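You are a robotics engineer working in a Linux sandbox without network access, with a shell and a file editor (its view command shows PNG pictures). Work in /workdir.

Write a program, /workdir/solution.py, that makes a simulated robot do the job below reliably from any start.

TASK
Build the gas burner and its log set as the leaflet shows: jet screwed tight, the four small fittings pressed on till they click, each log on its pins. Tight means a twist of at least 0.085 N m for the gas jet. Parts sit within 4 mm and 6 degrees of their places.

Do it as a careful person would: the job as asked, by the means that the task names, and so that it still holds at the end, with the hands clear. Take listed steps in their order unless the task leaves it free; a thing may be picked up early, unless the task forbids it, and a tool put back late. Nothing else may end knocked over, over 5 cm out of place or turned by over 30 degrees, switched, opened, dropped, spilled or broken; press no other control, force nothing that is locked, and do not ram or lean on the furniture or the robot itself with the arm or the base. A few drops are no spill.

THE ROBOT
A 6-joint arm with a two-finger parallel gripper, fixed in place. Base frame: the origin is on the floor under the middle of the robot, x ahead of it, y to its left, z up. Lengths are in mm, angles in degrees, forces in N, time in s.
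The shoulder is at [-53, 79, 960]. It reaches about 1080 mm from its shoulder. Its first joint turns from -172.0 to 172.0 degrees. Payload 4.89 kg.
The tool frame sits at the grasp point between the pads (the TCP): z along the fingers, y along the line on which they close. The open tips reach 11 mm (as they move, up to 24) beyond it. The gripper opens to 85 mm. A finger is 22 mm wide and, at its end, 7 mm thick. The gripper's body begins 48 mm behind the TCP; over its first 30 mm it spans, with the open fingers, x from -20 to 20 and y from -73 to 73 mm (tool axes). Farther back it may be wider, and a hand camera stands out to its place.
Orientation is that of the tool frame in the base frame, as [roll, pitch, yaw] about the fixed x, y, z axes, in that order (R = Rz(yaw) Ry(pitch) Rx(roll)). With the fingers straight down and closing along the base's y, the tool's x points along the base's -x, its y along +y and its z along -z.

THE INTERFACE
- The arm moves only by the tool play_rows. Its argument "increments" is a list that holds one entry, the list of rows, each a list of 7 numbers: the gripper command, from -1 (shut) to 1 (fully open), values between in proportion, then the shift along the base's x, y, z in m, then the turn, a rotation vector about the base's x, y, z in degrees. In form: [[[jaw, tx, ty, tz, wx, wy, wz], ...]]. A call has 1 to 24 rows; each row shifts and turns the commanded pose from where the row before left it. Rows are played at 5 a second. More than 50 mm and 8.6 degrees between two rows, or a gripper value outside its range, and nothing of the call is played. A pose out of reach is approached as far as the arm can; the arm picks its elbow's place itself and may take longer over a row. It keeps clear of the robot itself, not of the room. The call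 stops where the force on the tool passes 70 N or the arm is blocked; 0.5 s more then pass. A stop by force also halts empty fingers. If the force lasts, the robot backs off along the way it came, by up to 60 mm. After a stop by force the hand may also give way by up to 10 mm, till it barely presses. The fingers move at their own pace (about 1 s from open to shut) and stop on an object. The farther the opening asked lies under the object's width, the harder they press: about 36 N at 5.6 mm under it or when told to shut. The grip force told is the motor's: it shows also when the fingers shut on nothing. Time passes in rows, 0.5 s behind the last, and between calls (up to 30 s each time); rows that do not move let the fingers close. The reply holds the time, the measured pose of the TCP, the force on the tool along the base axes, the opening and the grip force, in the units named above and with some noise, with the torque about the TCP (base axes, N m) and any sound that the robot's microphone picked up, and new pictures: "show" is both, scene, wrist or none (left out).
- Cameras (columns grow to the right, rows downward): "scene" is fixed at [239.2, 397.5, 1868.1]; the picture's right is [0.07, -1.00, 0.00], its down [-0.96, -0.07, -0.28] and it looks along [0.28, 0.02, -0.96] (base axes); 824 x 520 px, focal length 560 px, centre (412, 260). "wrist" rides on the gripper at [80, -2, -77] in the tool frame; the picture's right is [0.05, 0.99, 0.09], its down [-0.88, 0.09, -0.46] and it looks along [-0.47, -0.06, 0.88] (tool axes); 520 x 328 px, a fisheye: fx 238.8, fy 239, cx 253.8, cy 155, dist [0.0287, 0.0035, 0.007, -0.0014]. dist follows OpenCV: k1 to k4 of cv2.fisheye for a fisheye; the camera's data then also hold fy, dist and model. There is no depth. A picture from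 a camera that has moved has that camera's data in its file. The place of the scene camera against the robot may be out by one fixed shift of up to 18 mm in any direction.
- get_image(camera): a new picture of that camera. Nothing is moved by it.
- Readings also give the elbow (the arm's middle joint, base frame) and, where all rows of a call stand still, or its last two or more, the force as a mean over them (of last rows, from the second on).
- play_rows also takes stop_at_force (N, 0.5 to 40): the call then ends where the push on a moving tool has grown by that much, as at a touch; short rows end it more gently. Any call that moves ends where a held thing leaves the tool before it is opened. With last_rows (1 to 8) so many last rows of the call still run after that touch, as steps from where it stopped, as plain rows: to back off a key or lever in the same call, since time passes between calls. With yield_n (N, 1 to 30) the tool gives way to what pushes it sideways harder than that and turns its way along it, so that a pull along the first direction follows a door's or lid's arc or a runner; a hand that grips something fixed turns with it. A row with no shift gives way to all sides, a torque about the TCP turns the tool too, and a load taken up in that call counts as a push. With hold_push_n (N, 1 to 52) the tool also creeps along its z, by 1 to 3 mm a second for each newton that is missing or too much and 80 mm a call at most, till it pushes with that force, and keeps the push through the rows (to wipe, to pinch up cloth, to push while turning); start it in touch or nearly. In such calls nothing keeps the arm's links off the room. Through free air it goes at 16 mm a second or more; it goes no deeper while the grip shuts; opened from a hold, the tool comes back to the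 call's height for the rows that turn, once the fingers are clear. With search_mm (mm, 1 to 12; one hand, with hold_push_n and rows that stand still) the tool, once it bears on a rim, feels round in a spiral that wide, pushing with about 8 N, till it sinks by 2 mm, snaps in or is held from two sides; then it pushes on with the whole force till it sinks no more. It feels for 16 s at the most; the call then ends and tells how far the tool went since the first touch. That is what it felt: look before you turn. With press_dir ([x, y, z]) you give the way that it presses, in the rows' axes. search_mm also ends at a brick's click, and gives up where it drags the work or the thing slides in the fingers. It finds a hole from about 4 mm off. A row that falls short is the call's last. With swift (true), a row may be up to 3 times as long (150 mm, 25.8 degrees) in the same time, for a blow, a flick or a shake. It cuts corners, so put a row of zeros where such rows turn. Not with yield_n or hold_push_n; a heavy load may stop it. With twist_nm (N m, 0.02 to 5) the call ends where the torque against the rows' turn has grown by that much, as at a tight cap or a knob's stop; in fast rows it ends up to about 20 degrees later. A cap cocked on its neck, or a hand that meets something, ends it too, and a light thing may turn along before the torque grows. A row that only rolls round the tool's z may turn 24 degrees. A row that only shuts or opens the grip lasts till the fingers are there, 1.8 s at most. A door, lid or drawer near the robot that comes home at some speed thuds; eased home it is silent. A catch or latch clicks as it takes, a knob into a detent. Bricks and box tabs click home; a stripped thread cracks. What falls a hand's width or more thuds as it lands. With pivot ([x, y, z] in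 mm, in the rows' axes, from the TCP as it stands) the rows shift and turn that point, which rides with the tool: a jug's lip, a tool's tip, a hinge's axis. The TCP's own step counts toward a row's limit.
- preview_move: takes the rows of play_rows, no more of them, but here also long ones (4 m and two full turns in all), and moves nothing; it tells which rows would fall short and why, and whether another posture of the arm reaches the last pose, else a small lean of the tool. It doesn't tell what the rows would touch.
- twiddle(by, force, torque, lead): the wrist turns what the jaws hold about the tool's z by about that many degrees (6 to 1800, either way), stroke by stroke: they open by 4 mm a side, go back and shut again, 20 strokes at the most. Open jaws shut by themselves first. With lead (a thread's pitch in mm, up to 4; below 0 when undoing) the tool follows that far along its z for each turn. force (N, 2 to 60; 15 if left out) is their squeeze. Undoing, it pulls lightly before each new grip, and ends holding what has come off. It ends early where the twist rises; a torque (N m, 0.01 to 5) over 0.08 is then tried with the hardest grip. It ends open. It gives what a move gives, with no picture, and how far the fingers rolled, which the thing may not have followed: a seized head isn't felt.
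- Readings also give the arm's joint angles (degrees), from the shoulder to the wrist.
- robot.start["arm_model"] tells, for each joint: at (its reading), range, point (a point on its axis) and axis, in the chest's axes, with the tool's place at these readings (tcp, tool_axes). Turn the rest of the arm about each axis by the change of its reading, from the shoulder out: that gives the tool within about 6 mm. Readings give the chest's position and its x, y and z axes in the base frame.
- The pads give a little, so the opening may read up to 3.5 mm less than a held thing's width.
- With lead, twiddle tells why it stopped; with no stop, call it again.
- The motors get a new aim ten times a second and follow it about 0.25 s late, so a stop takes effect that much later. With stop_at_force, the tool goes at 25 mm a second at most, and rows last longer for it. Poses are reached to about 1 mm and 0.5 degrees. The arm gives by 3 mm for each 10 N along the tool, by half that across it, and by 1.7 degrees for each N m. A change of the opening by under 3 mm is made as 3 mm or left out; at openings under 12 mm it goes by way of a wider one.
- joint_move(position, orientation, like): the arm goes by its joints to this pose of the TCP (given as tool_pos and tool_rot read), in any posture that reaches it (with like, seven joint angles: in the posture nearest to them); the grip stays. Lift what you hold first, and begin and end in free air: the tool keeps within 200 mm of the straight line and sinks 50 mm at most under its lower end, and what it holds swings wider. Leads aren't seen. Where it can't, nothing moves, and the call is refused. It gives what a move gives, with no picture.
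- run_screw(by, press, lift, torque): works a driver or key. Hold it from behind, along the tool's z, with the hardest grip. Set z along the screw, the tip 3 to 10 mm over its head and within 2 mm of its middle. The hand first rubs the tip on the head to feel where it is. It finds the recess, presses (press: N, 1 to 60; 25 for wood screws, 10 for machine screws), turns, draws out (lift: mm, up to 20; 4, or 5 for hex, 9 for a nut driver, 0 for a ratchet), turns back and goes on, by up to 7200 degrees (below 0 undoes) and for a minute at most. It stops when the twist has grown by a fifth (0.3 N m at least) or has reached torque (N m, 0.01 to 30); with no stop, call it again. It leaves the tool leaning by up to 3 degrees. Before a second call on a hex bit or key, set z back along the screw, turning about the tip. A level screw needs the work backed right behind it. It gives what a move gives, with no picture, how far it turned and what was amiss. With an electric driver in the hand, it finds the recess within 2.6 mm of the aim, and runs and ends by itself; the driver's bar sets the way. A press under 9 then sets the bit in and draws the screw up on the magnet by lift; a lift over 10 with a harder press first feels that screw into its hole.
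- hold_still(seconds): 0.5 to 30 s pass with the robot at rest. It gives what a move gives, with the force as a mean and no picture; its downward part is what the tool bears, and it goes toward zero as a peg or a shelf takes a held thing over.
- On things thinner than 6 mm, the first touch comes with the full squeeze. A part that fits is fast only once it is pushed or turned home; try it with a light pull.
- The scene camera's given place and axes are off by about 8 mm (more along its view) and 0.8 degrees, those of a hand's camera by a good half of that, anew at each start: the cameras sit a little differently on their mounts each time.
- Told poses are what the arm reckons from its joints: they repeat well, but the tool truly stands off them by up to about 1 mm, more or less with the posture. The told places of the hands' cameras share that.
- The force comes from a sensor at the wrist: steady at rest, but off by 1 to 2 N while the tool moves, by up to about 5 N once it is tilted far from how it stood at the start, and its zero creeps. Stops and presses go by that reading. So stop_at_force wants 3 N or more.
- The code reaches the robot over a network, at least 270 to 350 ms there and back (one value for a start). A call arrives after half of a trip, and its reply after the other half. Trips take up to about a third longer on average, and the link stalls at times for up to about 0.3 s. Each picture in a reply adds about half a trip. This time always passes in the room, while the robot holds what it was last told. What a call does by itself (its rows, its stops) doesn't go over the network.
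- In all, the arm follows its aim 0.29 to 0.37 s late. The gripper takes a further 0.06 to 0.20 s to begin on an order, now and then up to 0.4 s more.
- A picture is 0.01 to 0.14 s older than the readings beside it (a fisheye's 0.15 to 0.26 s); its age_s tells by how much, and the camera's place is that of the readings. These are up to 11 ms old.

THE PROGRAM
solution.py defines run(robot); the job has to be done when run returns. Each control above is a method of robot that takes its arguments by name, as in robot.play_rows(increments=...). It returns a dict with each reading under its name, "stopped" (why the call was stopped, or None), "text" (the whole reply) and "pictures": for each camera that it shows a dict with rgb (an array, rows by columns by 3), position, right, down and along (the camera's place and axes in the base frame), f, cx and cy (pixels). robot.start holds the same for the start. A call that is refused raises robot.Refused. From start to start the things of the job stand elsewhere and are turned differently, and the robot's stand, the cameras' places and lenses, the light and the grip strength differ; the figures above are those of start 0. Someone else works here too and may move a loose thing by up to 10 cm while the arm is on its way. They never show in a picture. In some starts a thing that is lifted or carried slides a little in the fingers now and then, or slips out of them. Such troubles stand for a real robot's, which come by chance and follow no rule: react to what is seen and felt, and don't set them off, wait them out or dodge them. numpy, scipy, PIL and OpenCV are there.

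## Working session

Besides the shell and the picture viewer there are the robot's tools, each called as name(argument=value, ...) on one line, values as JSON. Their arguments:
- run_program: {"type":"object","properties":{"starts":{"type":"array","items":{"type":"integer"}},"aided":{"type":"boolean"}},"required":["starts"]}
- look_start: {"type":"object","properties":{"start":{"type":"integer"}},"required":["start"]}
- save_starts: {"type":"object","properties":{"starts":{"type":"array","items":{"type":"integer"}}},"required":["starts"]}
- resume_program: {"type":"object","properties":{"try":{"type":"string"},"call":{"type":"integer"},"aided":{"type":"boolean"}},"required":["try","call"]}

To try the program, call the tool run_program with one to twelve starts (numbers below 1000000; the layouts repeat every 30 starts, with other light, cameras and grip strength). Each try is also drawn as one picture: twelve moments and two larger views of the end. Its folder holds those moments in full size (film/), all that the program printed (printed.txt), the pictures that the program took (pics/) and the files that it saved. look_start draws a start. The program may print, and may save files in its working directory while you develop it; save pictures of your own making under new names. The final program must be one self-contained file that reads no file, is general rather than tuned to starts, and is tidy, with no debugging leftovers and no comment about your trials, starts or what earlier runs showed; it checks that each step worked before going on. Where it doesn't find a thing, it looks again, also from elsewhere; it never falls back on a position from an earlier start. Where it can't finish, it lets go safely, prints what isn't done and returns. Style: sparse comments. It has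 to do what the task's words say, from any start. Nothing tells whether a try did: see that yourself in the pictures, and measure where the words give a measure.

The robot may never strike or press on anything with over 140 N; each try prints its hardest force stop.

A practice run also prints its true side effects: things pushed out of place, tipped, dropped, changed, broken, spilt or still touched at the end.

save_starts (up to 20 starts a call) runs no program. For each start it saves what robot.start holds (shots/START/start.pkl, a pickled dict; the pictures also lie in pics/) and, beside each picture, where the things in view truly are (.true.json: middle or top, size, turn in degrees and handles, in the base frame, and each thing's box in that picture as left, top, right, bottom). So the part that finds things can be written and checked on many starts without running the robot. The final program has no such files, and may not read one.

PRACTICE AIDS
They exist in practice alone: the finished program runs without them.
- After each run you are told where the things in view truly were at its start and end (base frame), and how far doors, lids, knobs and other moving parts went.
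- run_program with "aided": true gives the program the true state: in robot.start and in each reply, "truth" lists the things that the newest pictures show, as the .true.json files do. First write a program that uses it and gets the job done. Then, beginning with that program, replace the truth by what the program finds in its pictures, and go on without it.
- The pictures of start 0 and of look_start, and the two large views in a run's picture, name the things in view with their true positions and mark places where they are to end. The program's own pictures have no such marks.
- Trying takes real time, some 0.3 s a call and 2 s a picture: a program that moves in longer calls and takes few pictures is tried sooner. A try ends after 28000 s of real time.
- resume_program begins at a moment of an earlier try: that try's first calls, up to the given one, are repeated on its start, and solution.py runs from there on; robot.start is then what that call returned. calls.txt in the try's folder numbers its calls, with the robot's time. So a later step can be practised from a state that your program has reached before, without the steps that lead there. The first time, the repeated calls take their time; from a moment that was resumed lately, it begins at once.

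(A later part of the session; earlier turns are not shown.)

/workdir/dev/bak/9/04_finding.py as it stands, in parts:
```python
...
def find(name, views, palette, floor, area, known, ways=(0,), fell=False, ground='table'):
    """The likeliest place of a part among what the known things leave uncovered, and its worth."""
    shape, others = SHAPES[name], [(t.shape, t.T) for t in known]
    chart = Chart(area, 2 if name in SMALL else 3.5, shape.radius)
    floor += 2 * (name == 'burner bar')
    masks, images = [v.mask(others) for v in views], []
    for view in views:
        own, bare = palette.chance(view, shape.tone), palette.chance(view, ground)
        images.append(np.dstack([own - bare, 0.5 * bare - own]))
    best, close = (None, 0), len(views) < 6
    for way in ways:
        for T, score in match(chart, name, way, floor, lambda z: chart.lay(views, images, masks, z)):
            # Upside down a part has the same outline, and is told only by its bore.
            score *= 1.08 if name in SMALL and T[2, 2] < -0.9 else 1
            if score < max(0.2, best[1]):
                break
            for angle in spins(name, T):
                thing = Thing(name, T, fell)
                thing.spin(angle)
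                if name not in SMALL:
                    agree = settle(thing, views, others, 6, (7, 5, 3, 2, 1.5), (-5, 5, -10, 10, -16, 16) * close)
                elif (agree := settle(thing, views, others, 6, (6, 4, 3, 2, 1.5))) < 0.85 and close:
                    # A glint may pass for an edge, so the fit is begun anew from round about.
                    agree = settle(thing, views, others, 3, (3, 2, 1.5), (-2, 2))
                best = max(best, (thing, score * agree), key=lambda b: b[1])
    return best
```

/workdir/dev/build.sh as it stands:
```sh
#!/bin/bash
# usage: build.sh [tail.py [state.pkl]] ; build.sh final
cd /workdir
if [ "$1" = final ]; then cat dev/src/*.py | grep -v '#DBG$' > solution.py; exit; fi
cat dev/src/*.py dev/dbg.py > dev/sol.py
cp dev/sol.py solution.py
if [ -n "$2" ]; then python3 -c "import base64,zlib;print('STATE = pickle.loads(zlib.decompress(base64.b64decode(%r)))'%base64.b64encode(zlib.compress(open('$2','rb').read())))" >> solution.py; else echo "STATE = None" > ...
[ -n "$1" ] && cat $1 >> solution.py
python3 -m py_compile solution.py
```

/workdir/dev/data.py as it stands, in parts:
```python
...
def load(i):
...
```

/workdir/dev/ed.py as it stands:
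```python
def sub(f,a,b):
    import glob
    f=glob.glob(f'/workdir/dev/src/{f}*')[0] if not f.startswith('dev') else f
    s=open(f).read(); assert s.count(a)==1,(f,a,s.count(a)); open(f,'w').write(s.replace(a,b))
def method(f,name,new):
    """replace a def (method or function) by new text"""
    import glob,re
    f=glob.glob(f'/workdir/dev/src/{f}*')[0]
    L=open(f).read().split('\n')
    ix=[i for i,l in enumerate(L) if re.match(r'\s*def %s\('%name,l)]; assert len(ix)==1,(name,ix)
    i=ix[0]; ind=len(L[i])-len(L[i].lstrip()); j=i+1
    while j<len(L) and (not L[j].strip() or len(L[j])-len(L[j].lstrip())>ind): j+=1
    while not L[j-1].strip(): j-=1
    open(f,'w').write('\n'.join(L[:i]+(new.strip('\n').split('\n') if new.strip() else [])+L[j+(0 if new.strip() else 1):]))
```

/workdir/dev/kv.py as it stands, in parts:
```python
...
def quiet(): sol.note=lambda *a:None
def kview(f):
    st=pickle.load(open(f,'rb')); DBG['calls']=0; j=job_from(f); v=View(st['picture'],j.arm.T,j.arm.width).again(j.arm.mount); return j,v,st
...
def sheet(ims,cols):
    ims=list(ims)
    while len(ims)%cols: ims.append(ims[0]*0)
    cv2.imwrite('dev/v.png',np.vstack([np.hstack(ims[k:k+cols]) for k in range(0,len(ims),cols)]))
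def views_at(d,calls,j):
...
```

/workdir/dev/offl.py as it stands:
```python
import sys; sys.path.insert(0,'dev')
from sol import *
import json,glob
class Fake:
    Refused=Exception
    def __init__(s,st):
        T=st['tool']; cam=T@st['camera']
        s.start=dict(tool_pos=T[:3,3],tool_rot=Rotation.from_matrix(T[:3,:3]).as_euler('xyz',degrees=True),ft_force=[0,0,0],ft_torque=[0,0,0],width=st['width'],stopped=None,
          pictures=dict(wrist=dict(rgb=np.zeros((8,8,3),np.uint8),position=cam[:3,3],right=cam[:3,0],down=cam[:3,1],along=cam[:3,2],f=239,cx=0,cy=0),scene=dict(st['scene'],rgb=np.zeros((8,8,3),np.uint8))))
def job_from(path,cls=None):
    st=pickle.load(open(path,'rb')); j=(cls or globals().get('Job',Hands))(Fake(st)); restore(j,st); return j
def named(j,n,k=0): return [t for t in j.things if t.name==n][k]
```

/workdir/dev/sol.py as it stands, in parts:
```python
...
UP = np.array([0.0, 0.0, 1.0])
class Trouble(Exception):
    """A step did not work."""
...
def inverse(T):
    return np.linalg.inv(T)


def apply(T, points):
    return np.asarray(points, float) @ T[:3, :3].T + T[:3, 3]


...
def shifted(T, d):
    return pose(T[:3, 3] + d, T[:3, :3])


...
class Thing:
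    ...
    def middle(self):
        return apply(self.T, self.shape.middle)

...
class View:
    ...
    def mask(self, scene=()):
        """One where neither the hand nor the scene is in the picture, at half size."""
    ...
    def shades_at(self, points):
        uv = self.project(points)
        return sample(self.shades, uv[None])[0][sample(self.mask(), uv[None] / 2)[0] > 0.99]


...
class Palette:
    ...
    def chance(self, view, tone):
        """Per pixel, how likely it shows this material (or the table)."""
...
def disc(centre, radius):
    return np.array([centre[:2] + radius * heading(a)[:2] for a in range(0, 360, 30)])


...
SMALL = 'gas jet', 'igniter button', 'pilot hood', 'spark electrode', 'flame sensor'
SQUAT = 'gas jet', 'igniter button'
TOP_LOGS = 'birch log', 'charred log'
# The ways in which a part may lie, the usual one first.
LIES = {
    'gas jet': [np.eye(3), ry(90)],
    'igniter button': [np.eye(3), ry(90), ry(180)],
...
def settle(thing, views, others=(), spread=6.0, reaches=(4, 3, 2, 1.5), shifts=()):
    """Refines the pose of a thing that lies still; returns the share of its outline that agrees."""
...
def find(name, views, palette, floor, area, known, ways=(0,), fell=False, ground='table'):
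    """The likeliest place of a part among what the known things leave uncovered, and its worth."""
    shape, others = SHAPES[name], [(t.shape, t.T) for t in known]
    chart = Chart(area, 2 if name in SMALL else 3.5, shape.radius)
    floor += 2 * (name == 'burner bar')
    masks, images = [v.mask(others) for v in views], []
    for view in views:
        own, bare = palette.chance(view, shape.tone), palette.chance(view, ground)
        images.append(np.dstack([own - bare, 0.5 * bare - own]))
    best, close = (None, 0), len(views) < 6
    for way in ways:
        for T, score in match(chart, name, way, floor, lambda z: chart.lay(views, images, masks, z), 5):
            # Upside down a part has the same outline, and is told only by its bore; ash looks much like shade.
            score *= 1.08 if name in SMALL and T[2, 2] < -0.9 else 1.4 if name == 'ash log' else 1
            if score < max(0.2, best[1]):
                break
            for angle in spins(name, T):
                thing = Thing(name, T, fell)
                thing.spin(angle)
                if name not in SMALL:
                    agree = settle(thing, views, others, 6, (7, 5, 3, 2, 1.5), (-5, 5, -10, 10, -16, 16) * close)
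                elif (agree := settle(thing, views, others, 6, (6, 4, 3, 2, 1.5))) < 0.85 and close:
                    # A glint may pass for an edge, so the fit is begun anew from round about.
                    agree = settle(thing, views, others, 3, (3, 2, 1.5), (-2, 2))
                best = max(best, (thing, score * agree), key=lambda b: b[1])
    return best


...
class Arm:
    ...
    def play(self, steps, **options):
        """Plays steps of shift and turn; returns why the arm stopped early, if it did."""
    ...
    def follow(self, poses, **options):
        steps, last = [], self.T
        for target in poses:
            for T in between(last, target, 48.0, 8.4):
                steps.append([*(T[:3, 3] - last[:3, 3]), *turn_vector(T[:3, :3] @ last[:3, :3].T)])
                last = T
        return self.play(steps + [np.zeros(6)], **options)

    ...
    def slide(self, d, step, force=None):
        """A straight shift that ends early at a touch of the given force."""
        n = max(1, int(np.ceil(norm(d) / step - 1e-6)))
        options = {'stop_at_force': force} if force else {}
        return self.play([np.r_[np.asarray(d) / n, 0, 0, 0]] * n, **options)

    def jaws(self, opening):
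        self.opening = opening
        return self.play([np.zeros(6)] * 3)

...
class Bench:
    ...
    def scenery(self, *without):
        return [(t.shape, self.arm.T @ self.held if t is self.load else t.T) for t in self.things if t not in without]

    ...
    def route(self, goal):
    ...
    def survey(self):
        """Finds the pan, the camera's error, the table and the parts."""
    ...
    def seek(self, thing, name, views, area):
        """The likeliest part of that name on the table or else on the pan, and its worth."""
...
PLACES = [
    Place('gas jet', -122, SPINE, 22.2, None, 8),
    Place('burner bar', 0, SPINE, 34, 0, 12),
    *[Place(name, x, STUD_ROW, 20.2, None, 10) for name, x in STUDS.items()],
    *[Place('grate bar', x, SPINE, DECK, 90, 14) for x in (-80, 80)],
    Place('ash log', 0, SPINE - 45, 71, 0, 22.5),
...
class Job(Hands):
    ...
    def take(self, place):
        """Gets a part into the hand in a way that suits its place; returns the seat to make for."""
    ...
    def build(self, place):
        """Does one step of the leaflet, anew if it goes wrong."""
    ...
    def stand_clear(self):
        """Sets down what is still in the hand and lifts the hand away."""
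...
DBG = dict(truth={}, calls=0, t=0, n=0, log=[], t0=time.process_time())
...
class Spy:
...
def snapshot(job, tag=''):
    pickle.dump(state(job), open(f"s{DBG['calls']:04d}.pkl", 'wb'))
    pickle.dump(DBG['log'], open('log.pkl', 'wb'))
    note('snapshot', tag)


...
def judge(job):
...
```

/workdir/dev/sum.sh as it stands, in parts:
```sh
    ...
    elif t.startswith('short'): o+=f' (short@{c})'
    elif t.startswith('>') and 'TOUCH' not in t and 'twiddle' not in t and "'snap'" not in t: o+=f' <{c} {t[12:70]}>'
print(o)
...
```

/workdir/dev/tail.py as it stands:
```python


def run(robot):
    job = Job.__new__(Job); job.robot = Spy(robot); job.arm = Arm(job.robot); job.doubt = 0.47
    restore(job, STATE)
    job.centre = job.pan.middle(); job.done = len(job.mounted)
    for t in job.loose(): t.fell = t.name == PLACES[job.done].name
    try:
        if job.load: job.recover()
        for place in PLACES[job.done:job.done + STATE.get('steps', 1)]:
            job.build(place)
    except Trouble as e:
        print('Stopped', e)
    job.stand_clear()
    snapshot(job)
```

run_program(starts=[345,349,368,417,418,419,420,421,422,424,426,427], aided=true)

```text
start 345: the program ran to its end; ended at 1092 s after 478 calls; force stops 0; side effects: none; picture: runs/065_start345/film.png
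truly, at the start (base frame, mm): burner bar middle [813.0, 68.0, 764.0], turned -24.0 degrees; grate bar middle [484.0, -315.0, 788.0], turned -113.0 degrees; grate bar middle [438.0, -393.0, 788.0], turned -123.0 degrees; oak log middle [942.0, 85.0, 773.0], turned -19.0 degrees; ash log middle [1004.0, 298.0, 773.0], turned -2.0 degrees; birch log middle [358.0, -540.0, 761.0], turned -114.0 degrees; charred log middle [638.0, -587.0, 761.0], turned 89.0 degrees; birch log middle [572.0, -419.0, 761.0], turned -129.0 degrees; gas jet middle [709.0, -366.0, 758.0], turned -4.0 degrees; pilot hood middle [627.0, -438.0, 758.0], turned -174.0 degrees; spark electrode middle [848.0, -221.0, 757.0], turned 97.0 degrees; flame sensor middle [750.0, -426.0, 756.0], turned -4.0 degrees; igniter button middle [513.0, -131.0, 759.0], turned 40.0 degrees; burner pan middle [713.0, -137.0, 774.0], turned -106.0 degrees; wooden rest middle [816.0, 56.0, 753.0], turned -116.0 degrees
truly, at the end (base frame, mm): burner bar middle [731.0, -139.0, 794.0], turned -106.0 degrees; grate bar middle [752.0, -65.0, 804.0], turned -105.0 degrees; grate bar middle [708.0, -219.0, 804.0], turned -106.0 degrees; oak log middle [774.0, -154.0, 845.0], turned -106.0 degrees; ash log middle [687.0, -130.0, 845.0], turned -105.0 degrees; birch log middle [710.0, -219.0, 867.0], turned 139.0 degrees; charred log middle [731.0, -142.0, 867.0], turned -16.0 degrees; birch log middle [752.0, -67.0, 867.0], turned -171.0 degrees; pilot hood middle [652.0, -32.0, 787.0], turned 90.0 degrees; spark electrode middle [640.0, -75.0, 789.0], turned -109.0 degrees; flame sensor middle [628.0, -119.0, 791.0], turned -135.0 degrees; igniter button middle [600.0, -220.0, 779.0], turned 65.0 degrees; burner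 pan middle [713.0, -137.0, 774.0], turned -106.0 degrees; wooden rest middle [816.0, 56.0, 753.0], turned -116.0 degrees; leaflet middle [1063.0, -250.0, 882.0], turned -123.0 degrees
gas jet: tightened with 0.31 N m
charred log: the part slipped out of the fingers
The burner and its log set are built.

start 349: the program ran to its end; ended at 1130 s after 507 calls; force stops 0; side effects: none; picture: runs/065_start349/film.png
truly, at the start (base frame, mm): burner bar middle [337.0, 788.0, 761.0], turned 53.0 degrees; grate bar middle [662.0, 330.0, 784.0], turned -32.0 degrees; grate bar middle [807.0, 340.0, 784.0], turned -136.0 degrees; oak log middle [147.0, 861.0, 770.0], turned 60.0 degrees; ash log middle [247.0, 812.0, 770.0], turned -114.0 degrees; birch log middle [719.0, 229.0, 757.0], turned 70.0 degrees; charred log middle [751.0, 583.0, 757.0], turned 21.0 degrees; birch log middle [829.0, 397.0, 757.0], turned -46.0 degrees; gas jet middle [570.0, 275.0, 755.0], turned -17.0 degrees; pilot hood middle [536.0, 367.0, 754.0], turned 24.0 degrees; spark electrode middle [604.0, 355.0, 754.0], turned 126.0 degrees; flame sensor middle [472.0, 401.0, 752.0], turned -61.0 degrees; igniter button middle [788.0, 223.0, 756.0], turned 44.0 degrees
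truly, at the end (base frame, mm): burner bar middle [494.0, 631.0, 790.0], turned -45.0 degrees; grate bar middle [439.0, 684.0, 800.0], turned -44.0 degrees; grate bar middle [553.0, 572.0, 800.0], turned 135.0 degrees; oak log middle [527.0, 660.0, 842.0], turned 135.0 degrees; ash log middle [464.0, 596.0, 842.0], turned 135.0 degrees; birch log middle [552.0, 573.0, 863.0], turned 21.0 degrees; charred log middle [496.0, 629.0, 863.0], turned -135.0 degrees; birch log middle [439.0, 684.0, 863.0], turned 70.0 degrees; pilot hood middle [362.0, 614.0, 783.0], turned -177.0 degrees; spark electrode middle [394.0, 583.0, 785.0], turned -53.0 degrees; flame sensor middle [426.0, 551.0, 787.0], turned -78.0 degrees; igniter button middle [501.0, 477.0, 776.0], turned 31.0 degrees; burner pan middle [484.0, 616.0, 770.0], turned -45.0 degrees; wooden rest middle [368.0, 804.0, 749.0], turned -40.0 degrees; leaflet middle [708.0, 881.0, 878.0], turned -47.0 degrees
gas jet: tightened with 0.31 N m
The burner and its log set are built.

start 368: the program ran to its end; ended at 1355 s after 589 calls; force stops 0; side effects: none; picture: runs/065_start368/film.png
truly, at the start (base frame, mm): burner bar middle [147.0, 673.0, 754.0], turned 67.0 degrees; grate bar middle [527.0, 389.0, 777.0], turned -44.0 degrees; grate bar middle [638.0, 176.0, 777.0], turned 67.0 degrees; oak log middle [165.0, 870.0, 763.0], turned 49.0 degrees; ash log middle [27.0, 947.0, 763.0], turned -123.0 degrees; birch log middle [683.0, 288.0, 750.0], turned -69.0 degrees; charred log middle [642.0, 462.0, 750.0], turned -40.0 degrees; birch log middle [738.0, 539.0, 750.0], turned -179.0 degrees; gas jet middle [476.0, 470.0, 748.0], turned -128.0 degrees; pilot hood middle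 [383.0, 368.0, 747.0], turned 169.0 degrees; spark electrode middle [527.0, 628.0, 747.0], turned -169.0 degrees; flame sensor middle [549.0, 309.0, 746.0], turned 150.0 degrees; igniter button middle [419.0, 778.0, 749.0], turned -123.0 degrees; wooden rest middle [151.0, 703.0, 742.0], turned -39.0 degrees
truly, at the end (base frame, mm): burner bar middle [351.0, 609.0, 784.0], turned -38.0 degrees; grate bar middle [289.0, 656.0, 793.0], turned -38.0 degrees; grate bar middle [416.0, 558.0, 793.0], turned -38.0 degrees; oak log middle [379.0, 643.0, 835.0], turned -37.0 degrees; ash log middle [325.0, 571.0, 835.0], turned -38.0 degrees; birch log middle [415.0, 559.0, 856.0], turned 27.0 degrees; charred log middle [352.0, 608.0, 856.0], turned 52.0 degrees; birch log middle [290.0, 656.0, 856.0], turned 77.0 degrees; pilot hood middle [222.0, 577.0, 777.0], turned 153.0 degrees; spark electrode middle [257.0, 550.0, 779.0], turned -67.0 degrees; flame sensor middle [293.0, 522.0, 781.0], turned -84.0 degrees; igniter button middle [376.0, 458.0, 769.0], turned -113.0 degrees; burner pan middle [342.0, 594.0, 763.0], turned -38.0 degrees; wooden rest middle [151.0, 703.0, 742.0], turned -39.0 degrees; leaflet middle [529.0, 889.0, 871.0], turned -36.0 degrees
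gas jet: tightened with 0.33 N m
The burner and its log set are built.

start 417: the program ran to its end; ended at 1204 s after 513 calls; force stops 0; side effects: none; picture: runs/065_start417/film.png
truly, at the start (base frame, mm): burner bar middle [238.0, 804.0, 757.0], turned 67.0 degrees; grate bar middle [618.0, 598.0, 781.0], turned 140.0 degrees; grate bar middle [684.0, 460.0, 781.0], turned -48.0 degrees; oak log middle [75.0, 910.0, 767.0], turned 56.0 degrees; ash log middle [134.0, 848.0, 767.0], turned 44.0 degrees; birch log middle [804.0, 609.0, 754.0], turned 136.0 degrees; charred log middle [716.0, 400.0, 754.0], turned 36.0 degrees; birch log middle [758.0, 563.0, 754.0], turned 149.0 degrees; gas jet middle [801.0, 459.0, 752.0], turned -81.0 degrees; pilot hood middle [834.0, 325.0, 751.0], turned -64.0 degrees; spark electrode middle [875.0, 498.0, 751.0], turned 178.0 degrees; flame sensor middle [711.0, 681.0, 749.0], turned 154.0 degrees; igniter button middle [585.0, 407.0, 753.0], turned -179.0 degrees
truly, at the end (base frame, mm): burner bar middle [451.0, 709.0, 787.0], turned -32.0 degrees; grate bar middle [385.0, 750.0, 797.0], turned 148.0 degrees; grate bar middle [521.0, 666.0, 797.0], turned -32.0 degrees; oak log middle [476.0, 746.0, 839.0], turned -32.0 degrees; ash log middle [429.0, 670.0, 839.0], turned -32.0 degrees; birch log middle [521.0, 666.0, 860.0], turned -147.0 degrees; charred log middle [454.0, 708.0, 860.0], turned 58.0 degrees; birch log middle [386.0, 750.0, 860.0], turned -97.0 degrees; pilot hood middle [326.0, 665.0, 780.0], turned 162.0 degrees; spark electrode middle [364.0, 641.0, 782.0], turned -62.0 degrees; flame sensor middle [402.0, 617.0, 784.0], turned -47.0 degrees; igniter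 button middle [491.0, 561.0, 773.0], turned -122.0 degrees; burner pan middle [444.0, 693.0, 767.0], turned -32.0 degrees; leaflet middle [596.0, 958.0, 875.0], turned -24.0 degrees; wooden rest middle [258.0, 847.0, 746.0], turned -26.0 degrees
gas jet: tightened with 0.56 N m
The burner and its log set are built.

start 418: the program ran to its end; ended at 1328 s after 602 calls; force stops 0; side effects: none; picture: runs/065_start418/film.png
truly, at the start (base frame, mm): burner bar middle [610.0, 746.0, 746.0], turned 139.0 degrees; grate bar middle [484.0, 399.0, 776.0], turned 61.0 degrees; grate bar middle [702.0, 385.0, 776.0], turned -36.0 degrees; oak log middle [217.0, 849.0, 762.0], turned 58.0 degrees; ash log middle [117.0, 921.0, 762.0], turned 57.0 degrees; birch log middle [868.0, 409.0, 749.0], turned -73.0 degrees; charred log middle [742.0, 248.0, 749.0], turned 138.0 degrees; birch log middle [884.0, 659.0, 749.0], turned -99.0 degrees; gas jet middle [677.0, 513.0, 747.0], turned -55.0 degrees; pilot hood middle [615.0, 297.0, 746.0], turned 130.0 degrees; spark electrode middle [652.0, 425.0, 746.0], turned -107.0 degrees; flame sensor middle [773.0, 334.0, 744.0], turned -79.0 degrees; igniter button middle [780.0, 485.0, 748.0], turned -27.0 degrees
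truly, at the end (base frame, mm): burner bar middle [502.0, 639.0, 782.0], turned -46.0 degrees; grate bar middle [449.0, 695.0, 792.0], turned 134.0 degrees; grate bar middle [560.0, 581.0, 792.0], turned 134.0 degrees; oak log middle [537.0, 670.0, 834.0], turned -46.0 degrees; ash log middle [472.0, 607.0, 834.0], turned 134.0 degrees; birch log middle [560.0, 581.0, 855.0], turned -161.0 degrees; charred log middle [504.0, 639.0, 855.0], turned 44.0 degrees; birch log middle [450.0, 694.0, 855.0], turned -111.0 degrees; pilot hood middle [370.0, 626.0, 775.0], turned -179.0 degrees; spark electrode middle [402.0, 594.0, 777.0], turned -31.0 degrees; flame sensor middle [433.0, 562.0, 779.0], turned -46.0 degrees; igniter button middle [506.0, 487.0, 768.0], turned 63.0 degrees; burner pan middle [492.0, 626.0, 762.0], turned -46.0 degrees; wooden rest middle [287.0, 797.0, 741.0], turned -25.0 degrees; leaflet middle [612.0, 979.0, 870.0], turned -43.0 degrees
gas jet: tightened with 0.26 N m
grate bar: the part slipped out of the fingers
charred log: the part slipped out of the fingers
The burner and its log set are built.

start 419: the program ran to its end; ended at 1091 s after 475 calls; force stops 0; side effects: none; picture: runs/065_start419/film.png
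truly, at the start (base frame, mm): burner bar middle [217.0, 710.0, 759.0], turned 41.0 degrees; grate bar middle [527.0, 282.0, 783.0], turned -100.0 degrees; grate bar middle [628.0, 390.0, 783.0], turned 22.0 degrees; oak log middle [22.0, 857.0, 768.0], turned 53.0 degrees; ash log middle [120.0, 790.0, 768.0], turned -126.0 degrees; birch log middle [814.0, 218.0, 756.0], turned -100.0 degrees; charred log middle [799.0, 485.0, 756.0], turned 96.0 degrees; birch log middle [558.0, 642.0, 756.0], turned 123.0 degrees; gas jet middle [304.0, 444.0, 753.0], turned -25.0 degrees; pilot hood middle [647.0, 543.0, 753.0], turned -15.0 degrees; spark electrode middle [689.0, 255.0, 752.0], turned -88.0 degrees; flame sensor middle [735.0, 333.0, 751.0], turned 110.0 degrees; igniter button middle [329.0, 399.0, 754.0], turned -49.0 degrees; burner pan middle [401.0, 573.0, 769.0], turned -42.0 degrees
truly, at the end (base frame, mm): burner bar middle [411.0, 587.0, 789.0], turned -42.0 degrees; grate bar middle [473.0, 532.0, 799.0], turned -42.0 degrees; grate bar middle [353.0, 639.0, 799.0], turned 138.0 degrees; oak log middle [444.0, 619.0, 840.0], turned -42.0 degrees; ash log middle [383.0, 552.0, 840.0], turned -42.0 degrees; birch log middle [472.0, 533.0, 862.0], turned -157.0 degrees; charred log middle [413.0, 585.0, 862.0], turned 48.0 degrees; birch log middle [354.0, 638.0, 862.0], turned 73.0 degrees; pilot hood middle [280.0, 565.0, 782.0], turned 167.0 degrees; spark electrode middle [314.0, 535.0, 784.0], turned -55.0 degrees; flame sensor middle [347.0, 505.0, 786.0], turned -85.0 degrees; igniter button middle [426.0, 435.0, 774.0], turned -178.0 degrees; burner pan middle [401.0, 573.0, 769.0], turned -42.0 degrees; wooden rest middle [261.0, 756.0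, 748.0], turned -55.0 degrees; leaflet middle [646.0, 826.0, 877.0], turned -40.0 degrees
gas jet: tightened with 0.33 N m
The burner and its log set are built.

start 420: the program ran to its end; ended at 1142 s after 469 calls; force stops 0; side effects: none; picture: runs/065_start420/film.png
truly, at the start (base frame, mm): burner bar middle [358.0, 583.0, 753.0], turned 38.0 degrees; grate bar middle [644.0, 172.0, 777.0], turned -55.0 degrees; grate bar middle [684.0, 84.0, 777.0], turned 147.0 degrees; oak log middle [347.0, 880.0, 763.0], turned 57.0 degrees; ash log middle [300.0, 670.0, 763.0], turned -119.0 degrees; birch log middle [758.0, 82.0, 750.0], turned -135.0 degrees; charred log middle [733.0, 479.0, 750.0], turned 140.0 degrees; birch log middle [863.0, 312.0, 750.0], turned -46.0 degrees; gas jet middle [510.0, 183.0, 748.0], turned 144.0 degrees; pilot hood middle [882.0, 36.0, 747.0], turned 69.0 degrees; spark electrode middle [790.0, 294.0, 747.0], turned -168.0 degrees; flame sensor middle [486.0, 270.0, 745.0], turned -173.0 degrees; igniter button middle [564.0, 219.0, 749.0], turned -146.0 degrees; wooden rest middle [341.0, 561.0, 742.0], turned -49.0 degrees; burner pan middle [541.0, 431.0, 763.0], turned -52.0 degrees
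truly, at the end (base frame, mm): burner bar middle [553.0, 444.0, 783.0], turned -52.0 degrees; grate bar middle [506.0, 505.0, 793.0], turned -52.0 degrees; grate bar middle [604.0, 379.0, 793.0], turned -52.0 degrees; oak log middle [590.0, 470.0, 835.0], turned 128.0 degrees; ash log middle [519.0, 415.0, 835.0], turned -52.0 degrees; birch log middle [604.0, 380.0, 856.0], turned -167.0 degrees; charred log middle [554.0, 443.0, 856.0], turned 38.0 degrees; birch log middle [507.0, 505.0, 856.0], turned -117.0 degrees; pilot hood middle [421.0, 446.0, 776.0], turned 147.0 degrees; spark electrode middle [448.0, 410.0, 778.0], turned -83.0 degrees; flame sensor middle [476.0, 375.0, 780.0], turned 112.0 degrees; igniter button middle [540.0, 291.0, 769.0], turned -125.0 degrees; burner pan middle [541.0, 431.0, 763.0], turned -52.0 degrees; wooden rest middle [341.0, 561.0, 742.0], turned -49.0 degrees; leaflet middle [828.0, 665.0, 871.0], turned -56.0 degrees
gas jet: the part slipped out of the fingers
gas jet: tightened with 0.29 N m
flame sensor: the part slipped out of the fingers
The burner and its log set are built.

start 421: the program ran to its end; ended at 1441 s after 611 calls; force stops 0; side effects: none; picture: runs/065_start421/film.png
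truly, at the start (base frame, mm): burner bar middle [346.0, 677.0, 758.0], turned 65.0 degrees; grate bar middle [615.0, 312.0, 782.0], turned 75.0 degrees; grate bar middle [787.0, 270.0, 782.0], turned -78.0 degrees; oak log middle [353.0, 847.0, 767.0], turned 57.0 degrees; ash log middle [208.0, 892.0, 767.0], turned -166.0 degrees; birch log middle [846.0, 178.0, 755.0], turned -150.0 degrees; charred log middle [806.0, 478.0, 755.0], turned 167.0 degrees; birch log middle [943.0, 589.0, 755.0], turned 132.0 degrees; gas jet middle [683.0, 708.0, 752.0], turned 42.0 degrees; pilot hood middle [501.0, 388.0, 752.0], turned 146.0 degrees; spark electrode middle [469.0, 437.0, 751.0], turned 59.0 degrees; flame sensor middle [845.0, 363.0, 750.0], turned -1.0 degrees; igniter button middle [738.0, 445.0, 753.0], turned -125.0 degrees
truly, at the end (base frame, mm): burner bar middle [578.0, 619.0, 788.0], turned -31.0 degrees; grate bar middle [513.0, 659.0, 798.0], turned 149.0 degrees; grate bar middle [649.0, 576.0, 798.0], turned -32.0 degrees; oak log middle [604.0, 656.0, 839.0], turned 149.0 degrees; ash log middle [557.0, 580.0, 839.0], turned 149.0 degrees; birch log middle [648.0, 576.0, 861.0], turned -147.0 degrees; charred log middle [581.0, 618.0, 861.0], turned 59.0 degrees; birch log middle [513.0, 659.0, 861.0], turned -96.0 degrees; pilot hood middle [454.0, 573.0, 781.0], turned 147.0 degrees; spark electrode middle [492.0, 549.0, 783.0], turned -91.0 degrees; flame sensor middle [530.0, 526.0, 785.0], turned -61.0 degrees; igniter button middle [620.0, 471.0, 773.0], turned -65.0 degrees; burner pan middle [571.0, 602.0, 768.0], turned -31.0 degrees; wooden rest middle [355.0, 661.0, 747.0], turned -27.0 degrees; leaflet middle [746.0, 864.0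, 875.0], turned -34.0 degrees
gas jet: tightened with 0.26 N m
grate bar: the part slipped out of the fingers
The burner and its log set are built.

start 422: the program ran to its end; ended at 1080 s after 489 calls; force stops 0; side effects: none; picture: runs/065_start422/film.png
truly, at the start (base frame, mm): burner bar middle [621.0, -212.0, 745.0], turned -49.0 degrees; grate bar middle [278.0, -549.0, 770.0], turned -114.0 degrees; grate bar middle [167.0, -612.0, 770.0], turned -167.0 degrees; oak log middle [894.0, -83.0, 755.0], turned -26.0 degrees; ash log middle [737.0, -119.0, 755.0], turned 136.0 degrees; birch log middle [106.0, -766.0, 743.0], turned -167.0 degrees; charred log middle [472.0, -781.0, 743.0], turned -139.0 degrees; birch log middle [331.0, -725.0, 743.0], turned -135.0 degrees; gas jet middle [55.0, -673.0, 740.0], turned 7.0 degrees; pilot hood middle [279.0, -381.0, 739.0], turned 104.0 degrees; spark electrode middle [400.0, -632.0, 739.0], turned -2.0 degrees; flame sensor middle [285.0, -486.0, 738.0], turned 137.0 degrees; igniter button middle [495.0, -630.0, 741.0], turned -89.0 degrees
truly, at the end (base frame, mm): burner bar middle [520.0, -407.0, 776.0], turned -132.0 degrees; grate bar middle [573.0, -349.0, 786.0], turned 48.0 degrees; grate bar middle [465.0, -468.0, 786.0], turned -132.0 degrees; oak log middle [553.0, -439.0, 827.0], turned 48.0 degrees; ash log middle [486.0, -379.0, 827.0], turned -133.0 degrees; birch log middle [466.0, -467.0, 849.0], turned 113.0 degrees; charred log middle [520.0, -409.0, 849.0], turned 138.0 degrees; birch log middle [574.0, -350.0, 849.0], turned 163.0 degrees; pilot hood middle [500.0, -276.0, 769.0], turned 63.0 degrees; spark electrode middle [469.0, -309.0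, 771.0], turned -177.0 degrees; flame sensor middle [439.0, -342.0, 773.0], turned 167.0 degrees; igniter button middle [368.0, -420.0, 761.0], turned -115.0 degrees; burner pan middle [506.0, -397.0, 756.0], turned -132.0 degrees; wooden rest middle [660.0, -229.0, 735.0], turned -152.0 degrees; leaflet middle [767.0, -570.0, 863.0], turned -123.0 degrees
gas jet: tightened with 0.24 N m
The burner and its log set are built.

start 424: the program ran to its end; ended at 1368 s after 591 calls; force stops 0; side effects: none; picture: runs/065_start424/film.png
truly, at the start (base frame, mm): burner bar middle [254.0, 711.0, 748.0], turned 64.0 degrees; grate bar middle [676.0, 516.0, 772.0], turned -44.0 degrees; grate bar middle [650.0, 369.0, 772.0], turned -34.0 degrees; oak log middle [165.0, 747.0, 758.0], turned 59.0 degrees; ash log middle [-33.0, 827.0, 758.0], turned 174.0 degrees; birch log middle [820.0, 342.0, 745.0], turned -57.0 degrees; charred log middle [814.0, 648.0, 745.0], turned -135.0 degrees; birch log middle [644.0, 716.0, 745.0], turned 145.0 degrees; gas jet middle [402.0, 471.0, 743.0], turned 125.0 degrees; pilot hood middle [686.0, 279.0, 742.0], turned -31.0 degrees; spark electrode middle [751.0, 471.0, 742.0], turned 71.0 degrees; flame sensor middle [443.0, 777.0, 740.0], turned 38.0 degrees; igniter button middle [468.0, 386.0, 744.0], turned -63.0 degrees; wooden rest middle [245.0, 727.0, 737.0], turned -30.0 degrees
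truly, at the end (base frame, mm): burner bar middle [438.0, 638.0, 778.0], turned -30.0 degrees; grate bar middle [371.0, 677.0, 788.0], turned -30.0 degrees; grate bar middle [510.0, 597.0, 788.0], turned 150.0 degrees; oak log middle [463.0, 675.0, 830.0], turned 150.0 degrees; ash log middle [418.0, 597.0, 830.0], turned -30.0 degrees; birch log middle [509.0, 597.0, 851.0], turned -145.0 degrees; charred log middle [440.0, 637.0, 851.0], turned 60.0 degrees; birch log middle [372.0, 676.0, 851.0], turned 86.0 degrees; pilot hood middle [315.0, 590.0, 771.0], turned -33.0 degrees; spark electrode middle [354.0, 568.0, 773.0], turned -45.0 degrees; flame sensor middle [393.0, 545.0, 775.0], turned -44.0 degrees; igniter button middle [483.0, 492.0, 764.0], turned -108.0 degrees; burner pan middle [432.0, 622.0, 758.0], turned -30.0 degrees; wooden rest middle [245.0, 727.0, 737.0], turned -30.0 degrees; leaflet middle [563.0, 960.0, 866.0], turned -33.0 degrees
gas jet: tightened with 0.44 N m
burner bar: the part slipped out of the fingers
pilot hood: the part slipped out of the fingers
The burner and its log set are built.

start 426: the program ran to its end; ended at 1135 s after 503 calls; force stops 0; side effects: none; picture: runs/065_start426/film.png
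truly, at the start (base frame, mm): burner bar middle [338.0, 650.0, 748.0], turned 48.0 degrees; grate bar middle [895.0, 381.0, 772.0], turned 71.0 degrees; grate bar middle [724.0, 294.0, 772.0], turned -118.0 degrees; oak log middle [334.0, 791.0, 757.0], turned 59.0 degrees; ash log middle [181.0, 862.0, 757.0], turned -104.0 degrees; birch log middle [923.0, 233.0, 745.0], turned 168.0 degrees; charred log middle [709.0, 199.0, 745.0], turned -13.0 degrees; birch log middle [743.0, 503.0, 745.0], turned -127.0 degrees; gas jet middle [594.0, 671.0, 742.0], turned -38.0 degrees; pilot hood middle [609.0, 315.0, 742.0], turned 151.0 degrees; spark electrode middle [579.0, 269.0, 741.0], turned 74.0 degrees; flame sensor middle [491.0, 290.0, 740.0], turned -85.0 degrees; igniter button middle [818.0, 160.0, 743.0], turned 97.0 degrees
truly, at the end (base frame, mm): burner bar middle [519.0, 548.0, 778.0], turned -39.0 degrees; grate bar middle [583.0, 496.0, 788.0], turned -39.0 degrees; grate bar middle [459.0, 596.0, 788.0], turned -39.0 degrees; oak log middle [550.0, 581.0, 829.0], turned -39.0 degrees; ash log middle [493.0, 511.0, 829.0], turned 141.0 degrees; birch log middle [583.0, 497.0, 851.0], turned 26.0 degrees; charred log middle [521.0, 546.0, 851.0], turned 52.0 degrees; birch log middle [459.0, 595.0, 851.0], turned 76.0 degrees; pilot hood middle [389.0, 518.0, 771.0], turned 173.0 degrees; spark electrode middle [424.0, 490.0, 773.0], turned -39.0 degrees; flame sensor middle [459.0, 461.0, 775.0], turned -63.0 degrees; igniter button middle [541.0, 396.0, 763.0], turned 164.0 degrees; burner pan middle [510.0, 532.0, 758.0], turned -39.0 degrees; wooden rest middle [346.0, 670.0, 737.0], turned -41.0 degrees; leaflet middle [750.0, 797.0,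 865.0], turned -41.0 degrees
gas jet: tightened with 0.25 N m
The burner and its log set are built.

start 427: the program ran to its end; ended at 1092 s after 477 calls; force stops 0; side effects: none; picture: runs/065_start427/film.png
truly, at the start (base frame, mm): burner bar middle [143.0, 701.0, 758.0], turned 56.0 degrees; grate bar middle [50.0, 926.0, 782.0], turned 159.0 degrees; grate bar middle [547.0, 395.0, 782.0], turned -25.0 degrees; oak log middle [58.0, 765.0, 768.0], turned 63.0 degrees; ash log middle [371.0, 397.0, 768.0], turned -39.0 degrees; birch log middle [810.0, 532.0, 755.0], turned 122.0 degrees; charred log middle [619.0, 299.0, 755.0], turned 32.0 degrees; birch log middle [695.0, 433.0, 755.0], turned 48.0 degrees; gas jet middle [497.0, 758.0, 753.0], turned -125.0 degrees; pilot hood middle [605.0, 514.0, 752.0], turned -140.0 degrees; spark electrode middle [722.0, 273.0, 752.0], turned -31.0 degrees; flame sensor middle [609.0, 367.0, 750.0], turned -85.0 degrees; igniter button middle [585.0, 633.0, 754.0], turned 140.0 degrees; wooden rest middle [135.0, 681.0, 747.0], turned -42.0 degrees
truly, at the end (base frame, mm): burner bar middle [398.0, 627.0, 788.0], turned -43.0 degrees; grate bar middle [458.0, 570.0, 798.0], turned -43.0 degrees; grate bar middle [341.0, 680.0, 798.0], turned -43.0 degrees; oak log middle [431.0, 658.0, 840.0], turned -43.0 degrees; ash log middle [369.0, 593.0, 840.0], turned -43.0 degrees; birch log middle [458.0, 572.0, 861.0], turned 22.0 degrees; charred log middle [399.0, 625.0, 861.0], turned 47.0 degrees; birch log middle [342.0, 679.0, 861.0], turned -108.0 degrees; pilot hood middle [267.0, 607.0, 781.0], turned -76.0 degrees; spark electrode middle [299.0, 576.0, 783.0], turned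 -43.0 degrees; flame sensor middle [332.0, 546.0, 785.0], turned -58.0 degrees; igniter button middle [409.0, 474.0, 774.0], turned 126.0 degrees; burner pan middle [388.0, 612.0, 768.0], turned -43.0 degrees; wooden rest middle [135.0, 681.0, 747.0], turned -42.0 degrees; leaflet middle [651.0, 838.0, 876.0], turned -35.0 degrees
gas jet: tightened with 0.28 N m
pilot hood: the part slipped out of the fingers
birch log: the part slipped out of the fingers
The burner and its log set are built.
```

```bash
cd /workdir && sed -i "s/'TOUCH' not in t and 'twiddle'/'TOUCH' not in t and 'left the tool' not in t and 'twiddle'/; s/{t\[8:110\]}\]\"/{t[8:110].replace('the part slipped out of the fingers','SLIP')}]\"/" dev/sum.sh && dev/sum.sh 065 | cut -c1-400
```

```text
== 065_start345 ga bu pi sp f fl ig (meas@280 0.51) gr.54 gr as oa bi bi
   [444 charred log SLIP] ch JUDGE ok 2.42
== 065_start349 ga f bu (spot@127 0.06) pi sp fl ig gr gr as oa bi bi ch JUDGE ok 1.85
== 065_start368 (meas@44 0.43) ga f bu f pi f sp f fl (spot@343 0.06) ig gr.40 gr gr.46 as oa (spot@495 0.42) (spot@502 0.42) (spot@505 0.35) (spot@512 0.4) (spot@515 0.39) bi bi ch JUDGE ok 2.05
== 065_start417 ga f bu pi f sp f fl ig gr gr as oa bi f bi ch JUDGE ok 1.79
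== 065_start418 ga f bu f pi f sp.63 f fl ig gr
   [397 grate bar SLIP] gr as oa f bi bi
   [569 charred log SLIP] ch JUDGE ok 1.52
== 065_start419 ga bu pi sp f fl (spot@242 0.1) ig gr gr as oa bi bi ch JUDGE ok 1.35
== 065_start420
   [39 gas jet SLIP] f (last@47 0.00) (spot@49 0.33) f ga bu pi sp
   [232 flame sensor SLIP] fl ig gr gr as oa bi bi ch JUDGE ok 1.71
== 065_start421 f (meas@59 0.47) ga f (meas@103 0.77) bu f pi sp f fl ig
   [359 grate bar SLIP] (spot@369 0.51) f gr.53 gr as oa (spot@511 0.54) RAKE@511 bi bi ch JUDGE ok 1.77
== 065_start422 ga bu pi sp f fl ig gr gr as oa bi bi ch JUDGE ok 2.25
== 065_start424 ga f
   [77 burner bar SLIP] f bu f
   [163 pilot hood SLIP] (spot@167 0.33) f (last@180 0.28) pi f sp f fl ig gr gr as oa bi bi ch JUDGE ok 1.85
== 065_start426 (spot@29 0.0) ga f bu f pi sp fl ig gr gr as oa bi bi ch JUDGE ok 1.44
== 065_start427 ga bu f
   [116 pilot hood SLIP] (spot@120 0.0) pi sp fl ig gr gr as oa
   [396 birch log SLIP] bi bi ch JUDGE ok 1.80
```

```bash
cd /workdir && cp -r dev/src dev/bak/11 && cat > dev/t_a.py <<'E'
from kv import *
quiet()
R=[]
for d in sorted(glob.glob('runs/06[345]_start*')+glob.glob('runs/055_start*')+glob.glob('runs/04[89]_start*')):
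    f=sorted(glob.glob(d+'/s0*.pkl'))[0]; DBG['calls']=0; j=job_from(f)
    if j.mounted: continue
    log=pickle.load(open(d+'/log.pkl','rb'))
    vs=views_at(d,[c for c,n,k,r in log if n=='get_image'][:13],j)
    o=[]
    for name,z,hx,hy in (('burner pan',16,100,60),('birch log',24,40,5),('ash log',34,100,8),('burner bar',22,90,8)):
        t=[t for t in j.things if t.name==name]
        if not t: o.append([np.nan]*3); continue
        pts=apply(t[0].T,np.array([(x,y,z) for x in np.linspace(-hx,hx,30) for y in (-hy,0,hy)]))
        S=[]
        for v in vs:
            s=v.shades-np.float32(j.palette.neutral)
            plain=(v.mask()>0)&(abs(s[::2,::2,1:]-j.palette.table[1:])<(0.035,0.05)).all(2)
            if plain.sum()>800: S.append(v.shades_at(pts)-j.palette.neutral-(np.percentile(s[::2,::2,0][plain],60),0,0))
        o.append(np.median(np.vstack(S),0))
    R.append(np.r_[np.concatenate(o),j.palette.table[1:]])
    if any('start%d'%s in d for s in (368,344,164,349,212,345,347,396,196)): print(d[5:],R[-1].round(2))
R=np.array(R); R=R[~np.isnan(R).any(1)]; print(len(R),R.mean(0),R.std(0))
for k in (3,6,9):
    a=np.polyfit(R[:,0],R[:,k],1); print(k,a,np.std(R[:,k]-np.polyval(a,R[:,0])))
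E
python3 dev/t_a.py
```

```text
048_start164 [-0.62 -0.   -0.    0.16  0.03  0.1  -0.41  0.05  0.12  0.03  0.01  0.05  0.08  0.14]
049_start196 [-0.4  -0.   -0.    0.33  0.04  0.1  -0.24  0.06  0.1   0.11  0.    0.03  0.12  0.16]
055_start212 [-0.37 -0.   -0.    0.41  0.04  0.06   nan   nan   nan  0.19  0.01  0.02  0.07  0.14]
063_start212 [-0.37 -0.   -0.    0.4   0.04  0.07 -0.14  0.06  0.07  0.19  0.01  0.02  0.07  0.14]
063_start344 [-0.6  -0.   -0.    0.11  0.04  0.11 -0.4   0.07  0.11 -0.14  0.02  0.03  0.08  0.18]
063_start345 [-0.58 -0.   -0.    0.39  0.01  0.1    nan   nan   nan  0.23 -0.    0.01  0.06  0.19]
063_start347 [-0.36 -0.   -0.    0.38  0.04  0.13 -0.19  0.06  0.11  0.12 -0.    0.03  0.04  0.3 ]
064_start349 [-0.71 -0.   -0.    0.17  0.05  0.07 -0.46  0.08  0.07 -0.01  0.    0.01  0.11  0.11]
064_start368 [-0.74 -0.   -0.    0.12  0.03  0.1  -0.47  0.05  0.12  0.04 -0.    0.    0.06  0.16]
064_start396 [-0.4  -0.   -0.    0.31  0.03  0.09 -0.26  0.05  0.1   0.13 -0.    0.02  0.07  0.22]
065_start345 [-0.59 -0.   -0.    0.4   0.01  0.1  -0.23  0.05  0.13  0.24 -0.    0.01  0.06  0.19]
065_start349 [-0.72 -0.   -0.    0.16  0.05  0.07 -0.45  0.08  0.07 -0.01  0.    0.01  0.11  0.11]
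065_start368 [-0.75 -0.   -0.    0.13  0.04  0.1  -0.48  0.05  0.12  0.04 -0.    0.    0.06  0.16]
64 [-0.6  -0.   -0.    0.22  0.04  0.09 -0.36  0.06  0.09  0.07  0.    0.02  0.09  0.2 ] [0.11 0.   0.   0.09 0.01 0.02 0.09 0.01 0.02 0.14 0.01 0.01 0.04 0.07]
3 [0.46 0.5 ] 0.06810375689278615
6 [ 0.54 -0.03] 0.06697389913256493
9 [0.71 0.49] 0.11748380207023985
```

```bash
cd /workdir && cat > dev/t_ch.py <<'E'
from kv import *
quiet()
ims=[]
for a in sys.argv[1:]:
    d,c=a.split('@'); f=glob.glob('runs/'+d.replace('/','_start')+'/k%04d_spot*'%int(c))[0]
    j,v,st=kview(f); t=j.things[int(f.split('spot')[1][:-4])]
    u,w=j.seek(t,t.name,[v],disc(t.middle(),40)); print(a,t.name,round(w,2),u and round(settle(u,[v],j.scenery(t)),2))
    ch=j.palette.chance(v,t.shape.tone); tb=j.palette.chance(v,'table')
    ims+=[v.rgb[:,:,::-1].copy(),np.uint8(255*np.dstack([tb,ch*0,ch]))]
sheet(ims,4)
E
python3 dev/t_ch.py 065/368@505 065/421@511 048/164@372 063/212@337
```

```text
065/368@505 birch log 0.35 0.86
065/421@511 birch log 0.54 0.93
048/164@372 birch log 0.57 1.0
063/212@337 ash log 0.47 0.46
```

View /workdir/dev/v.png

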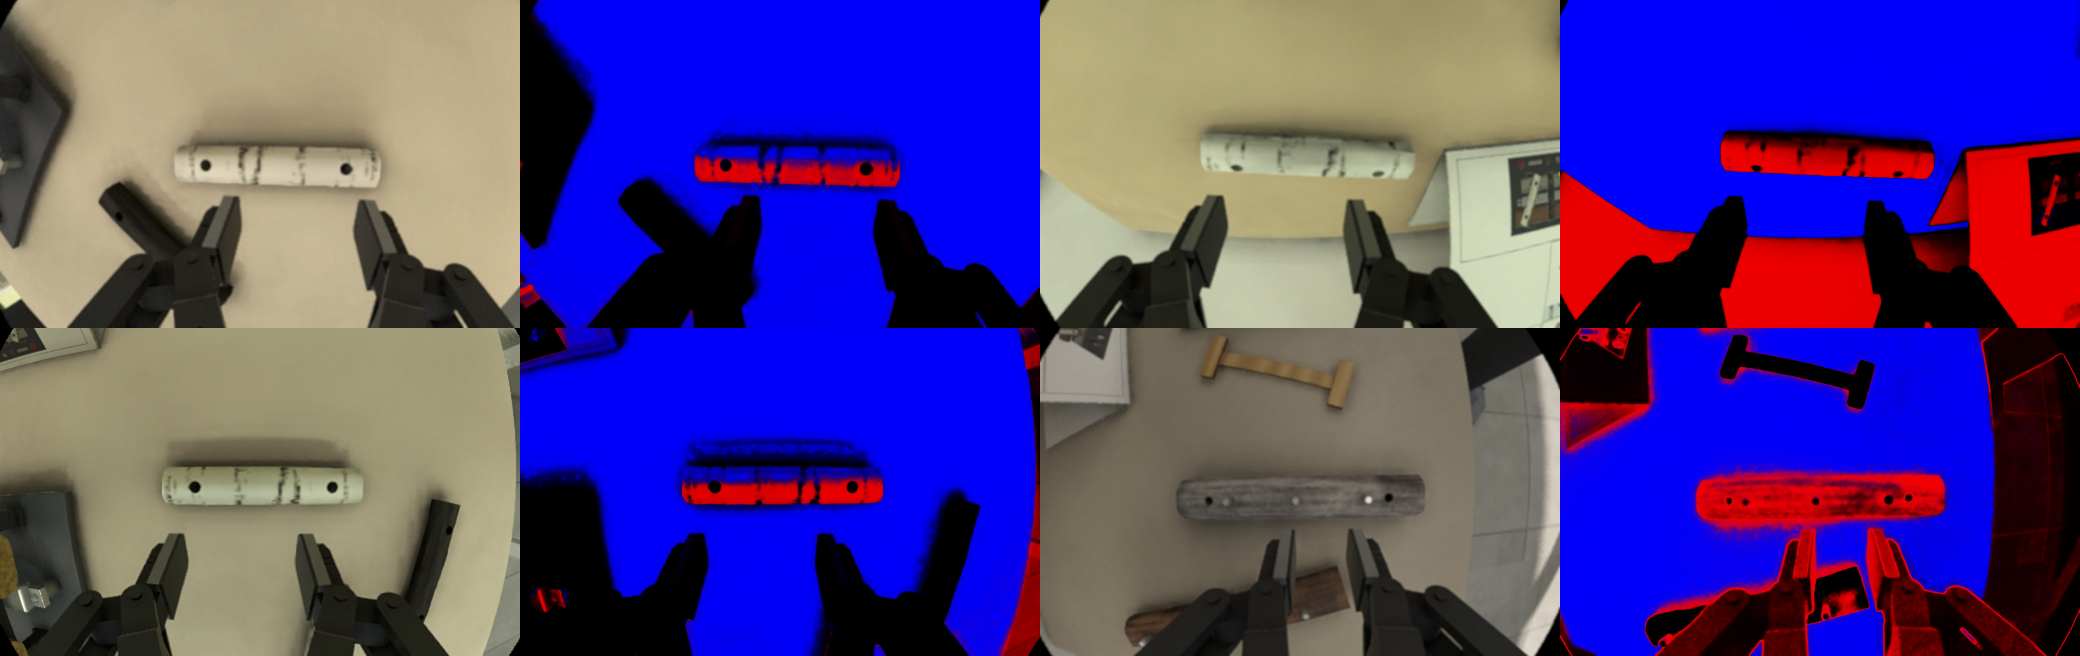

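```bash
cd /workdir && cat > dev/e1.py <<'E'
from ed import *
sub('04',"""            # Upside down a part has the same outline, and is told only by its bore; ash looks much like shade.
            score *= 1.08 if name in SMALL and T[2, 2] < -0.9 else 1.4 if name == 'ash log' else 1
""","""            # Upside down a part has the same outline, and is told only by its bore.
            score *= 1.08 if name in SMALL and T[2, 2] < -0.9 else FAINT.get(name, 1)
""")
sub('04',"""TOP_LOGS = 'birch log', 'charred log'
""","""TOP_LOGS = 'birch log', 'charred log'
# Allowance for the parts whose colour is close to the table's.
FAINT = {'ash log': 1.4, 'birch log': 1.2}
""")
E
PYTHONPATH=dev python3 dev/e1.py; cat > dev/ex7.py <<'E'


class Drop(Job):
    def mount(self, place):
        if self.done not in self.which:
            return super().mount(place)
        self.which.remove(self.done)
        arm, rng = self.arm, self.rng
        seat = self.take(place)
        path = self.route(shifted(seat, (place.entry + 28) * UP) @ inverse(self.held))
        k = min(len(path), int(rng.integers(1, 14)))
        arm.follow(path[:k])
        arm.holding, arm.opening = 0, arm.width + 14
        arm.follow(path[k:k + 2]); arm.play([np.zeros(6)] * 3)
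        arm.slide(20 * UP, 10); arm.jaws(0); arm.T = shifted(arm.T, -20 * UP)
        snapshot(self)
        raise Trouble(f'DROPPED {apply(inverse(self.pan.T), arm.T[:3, 3]).round()}')


def run(robot):
    job = Drop(Spy(robot))
    job.rng = np.random.default_rng(int(robot.start['pictures']['scene']['rgb'].sum()))
    job.which = set(job.rng.choice(13, 6, replace=False))
    import builtins; say = builtins.print
    globals()['print'] = lambda *a, **k: say(*a, **k) if k else None
    try:
        job.survey()
        snapshot(job)
        for place in PLACES:
            job.build(place)
    except Trouble as trouble:
        say(f'Stopped: {trouble}')
    job.stand_clear()
    judge(job)
    snapshot(job)
E
dev/build.sh dev/ex7.py
```

```text
(no output)
```

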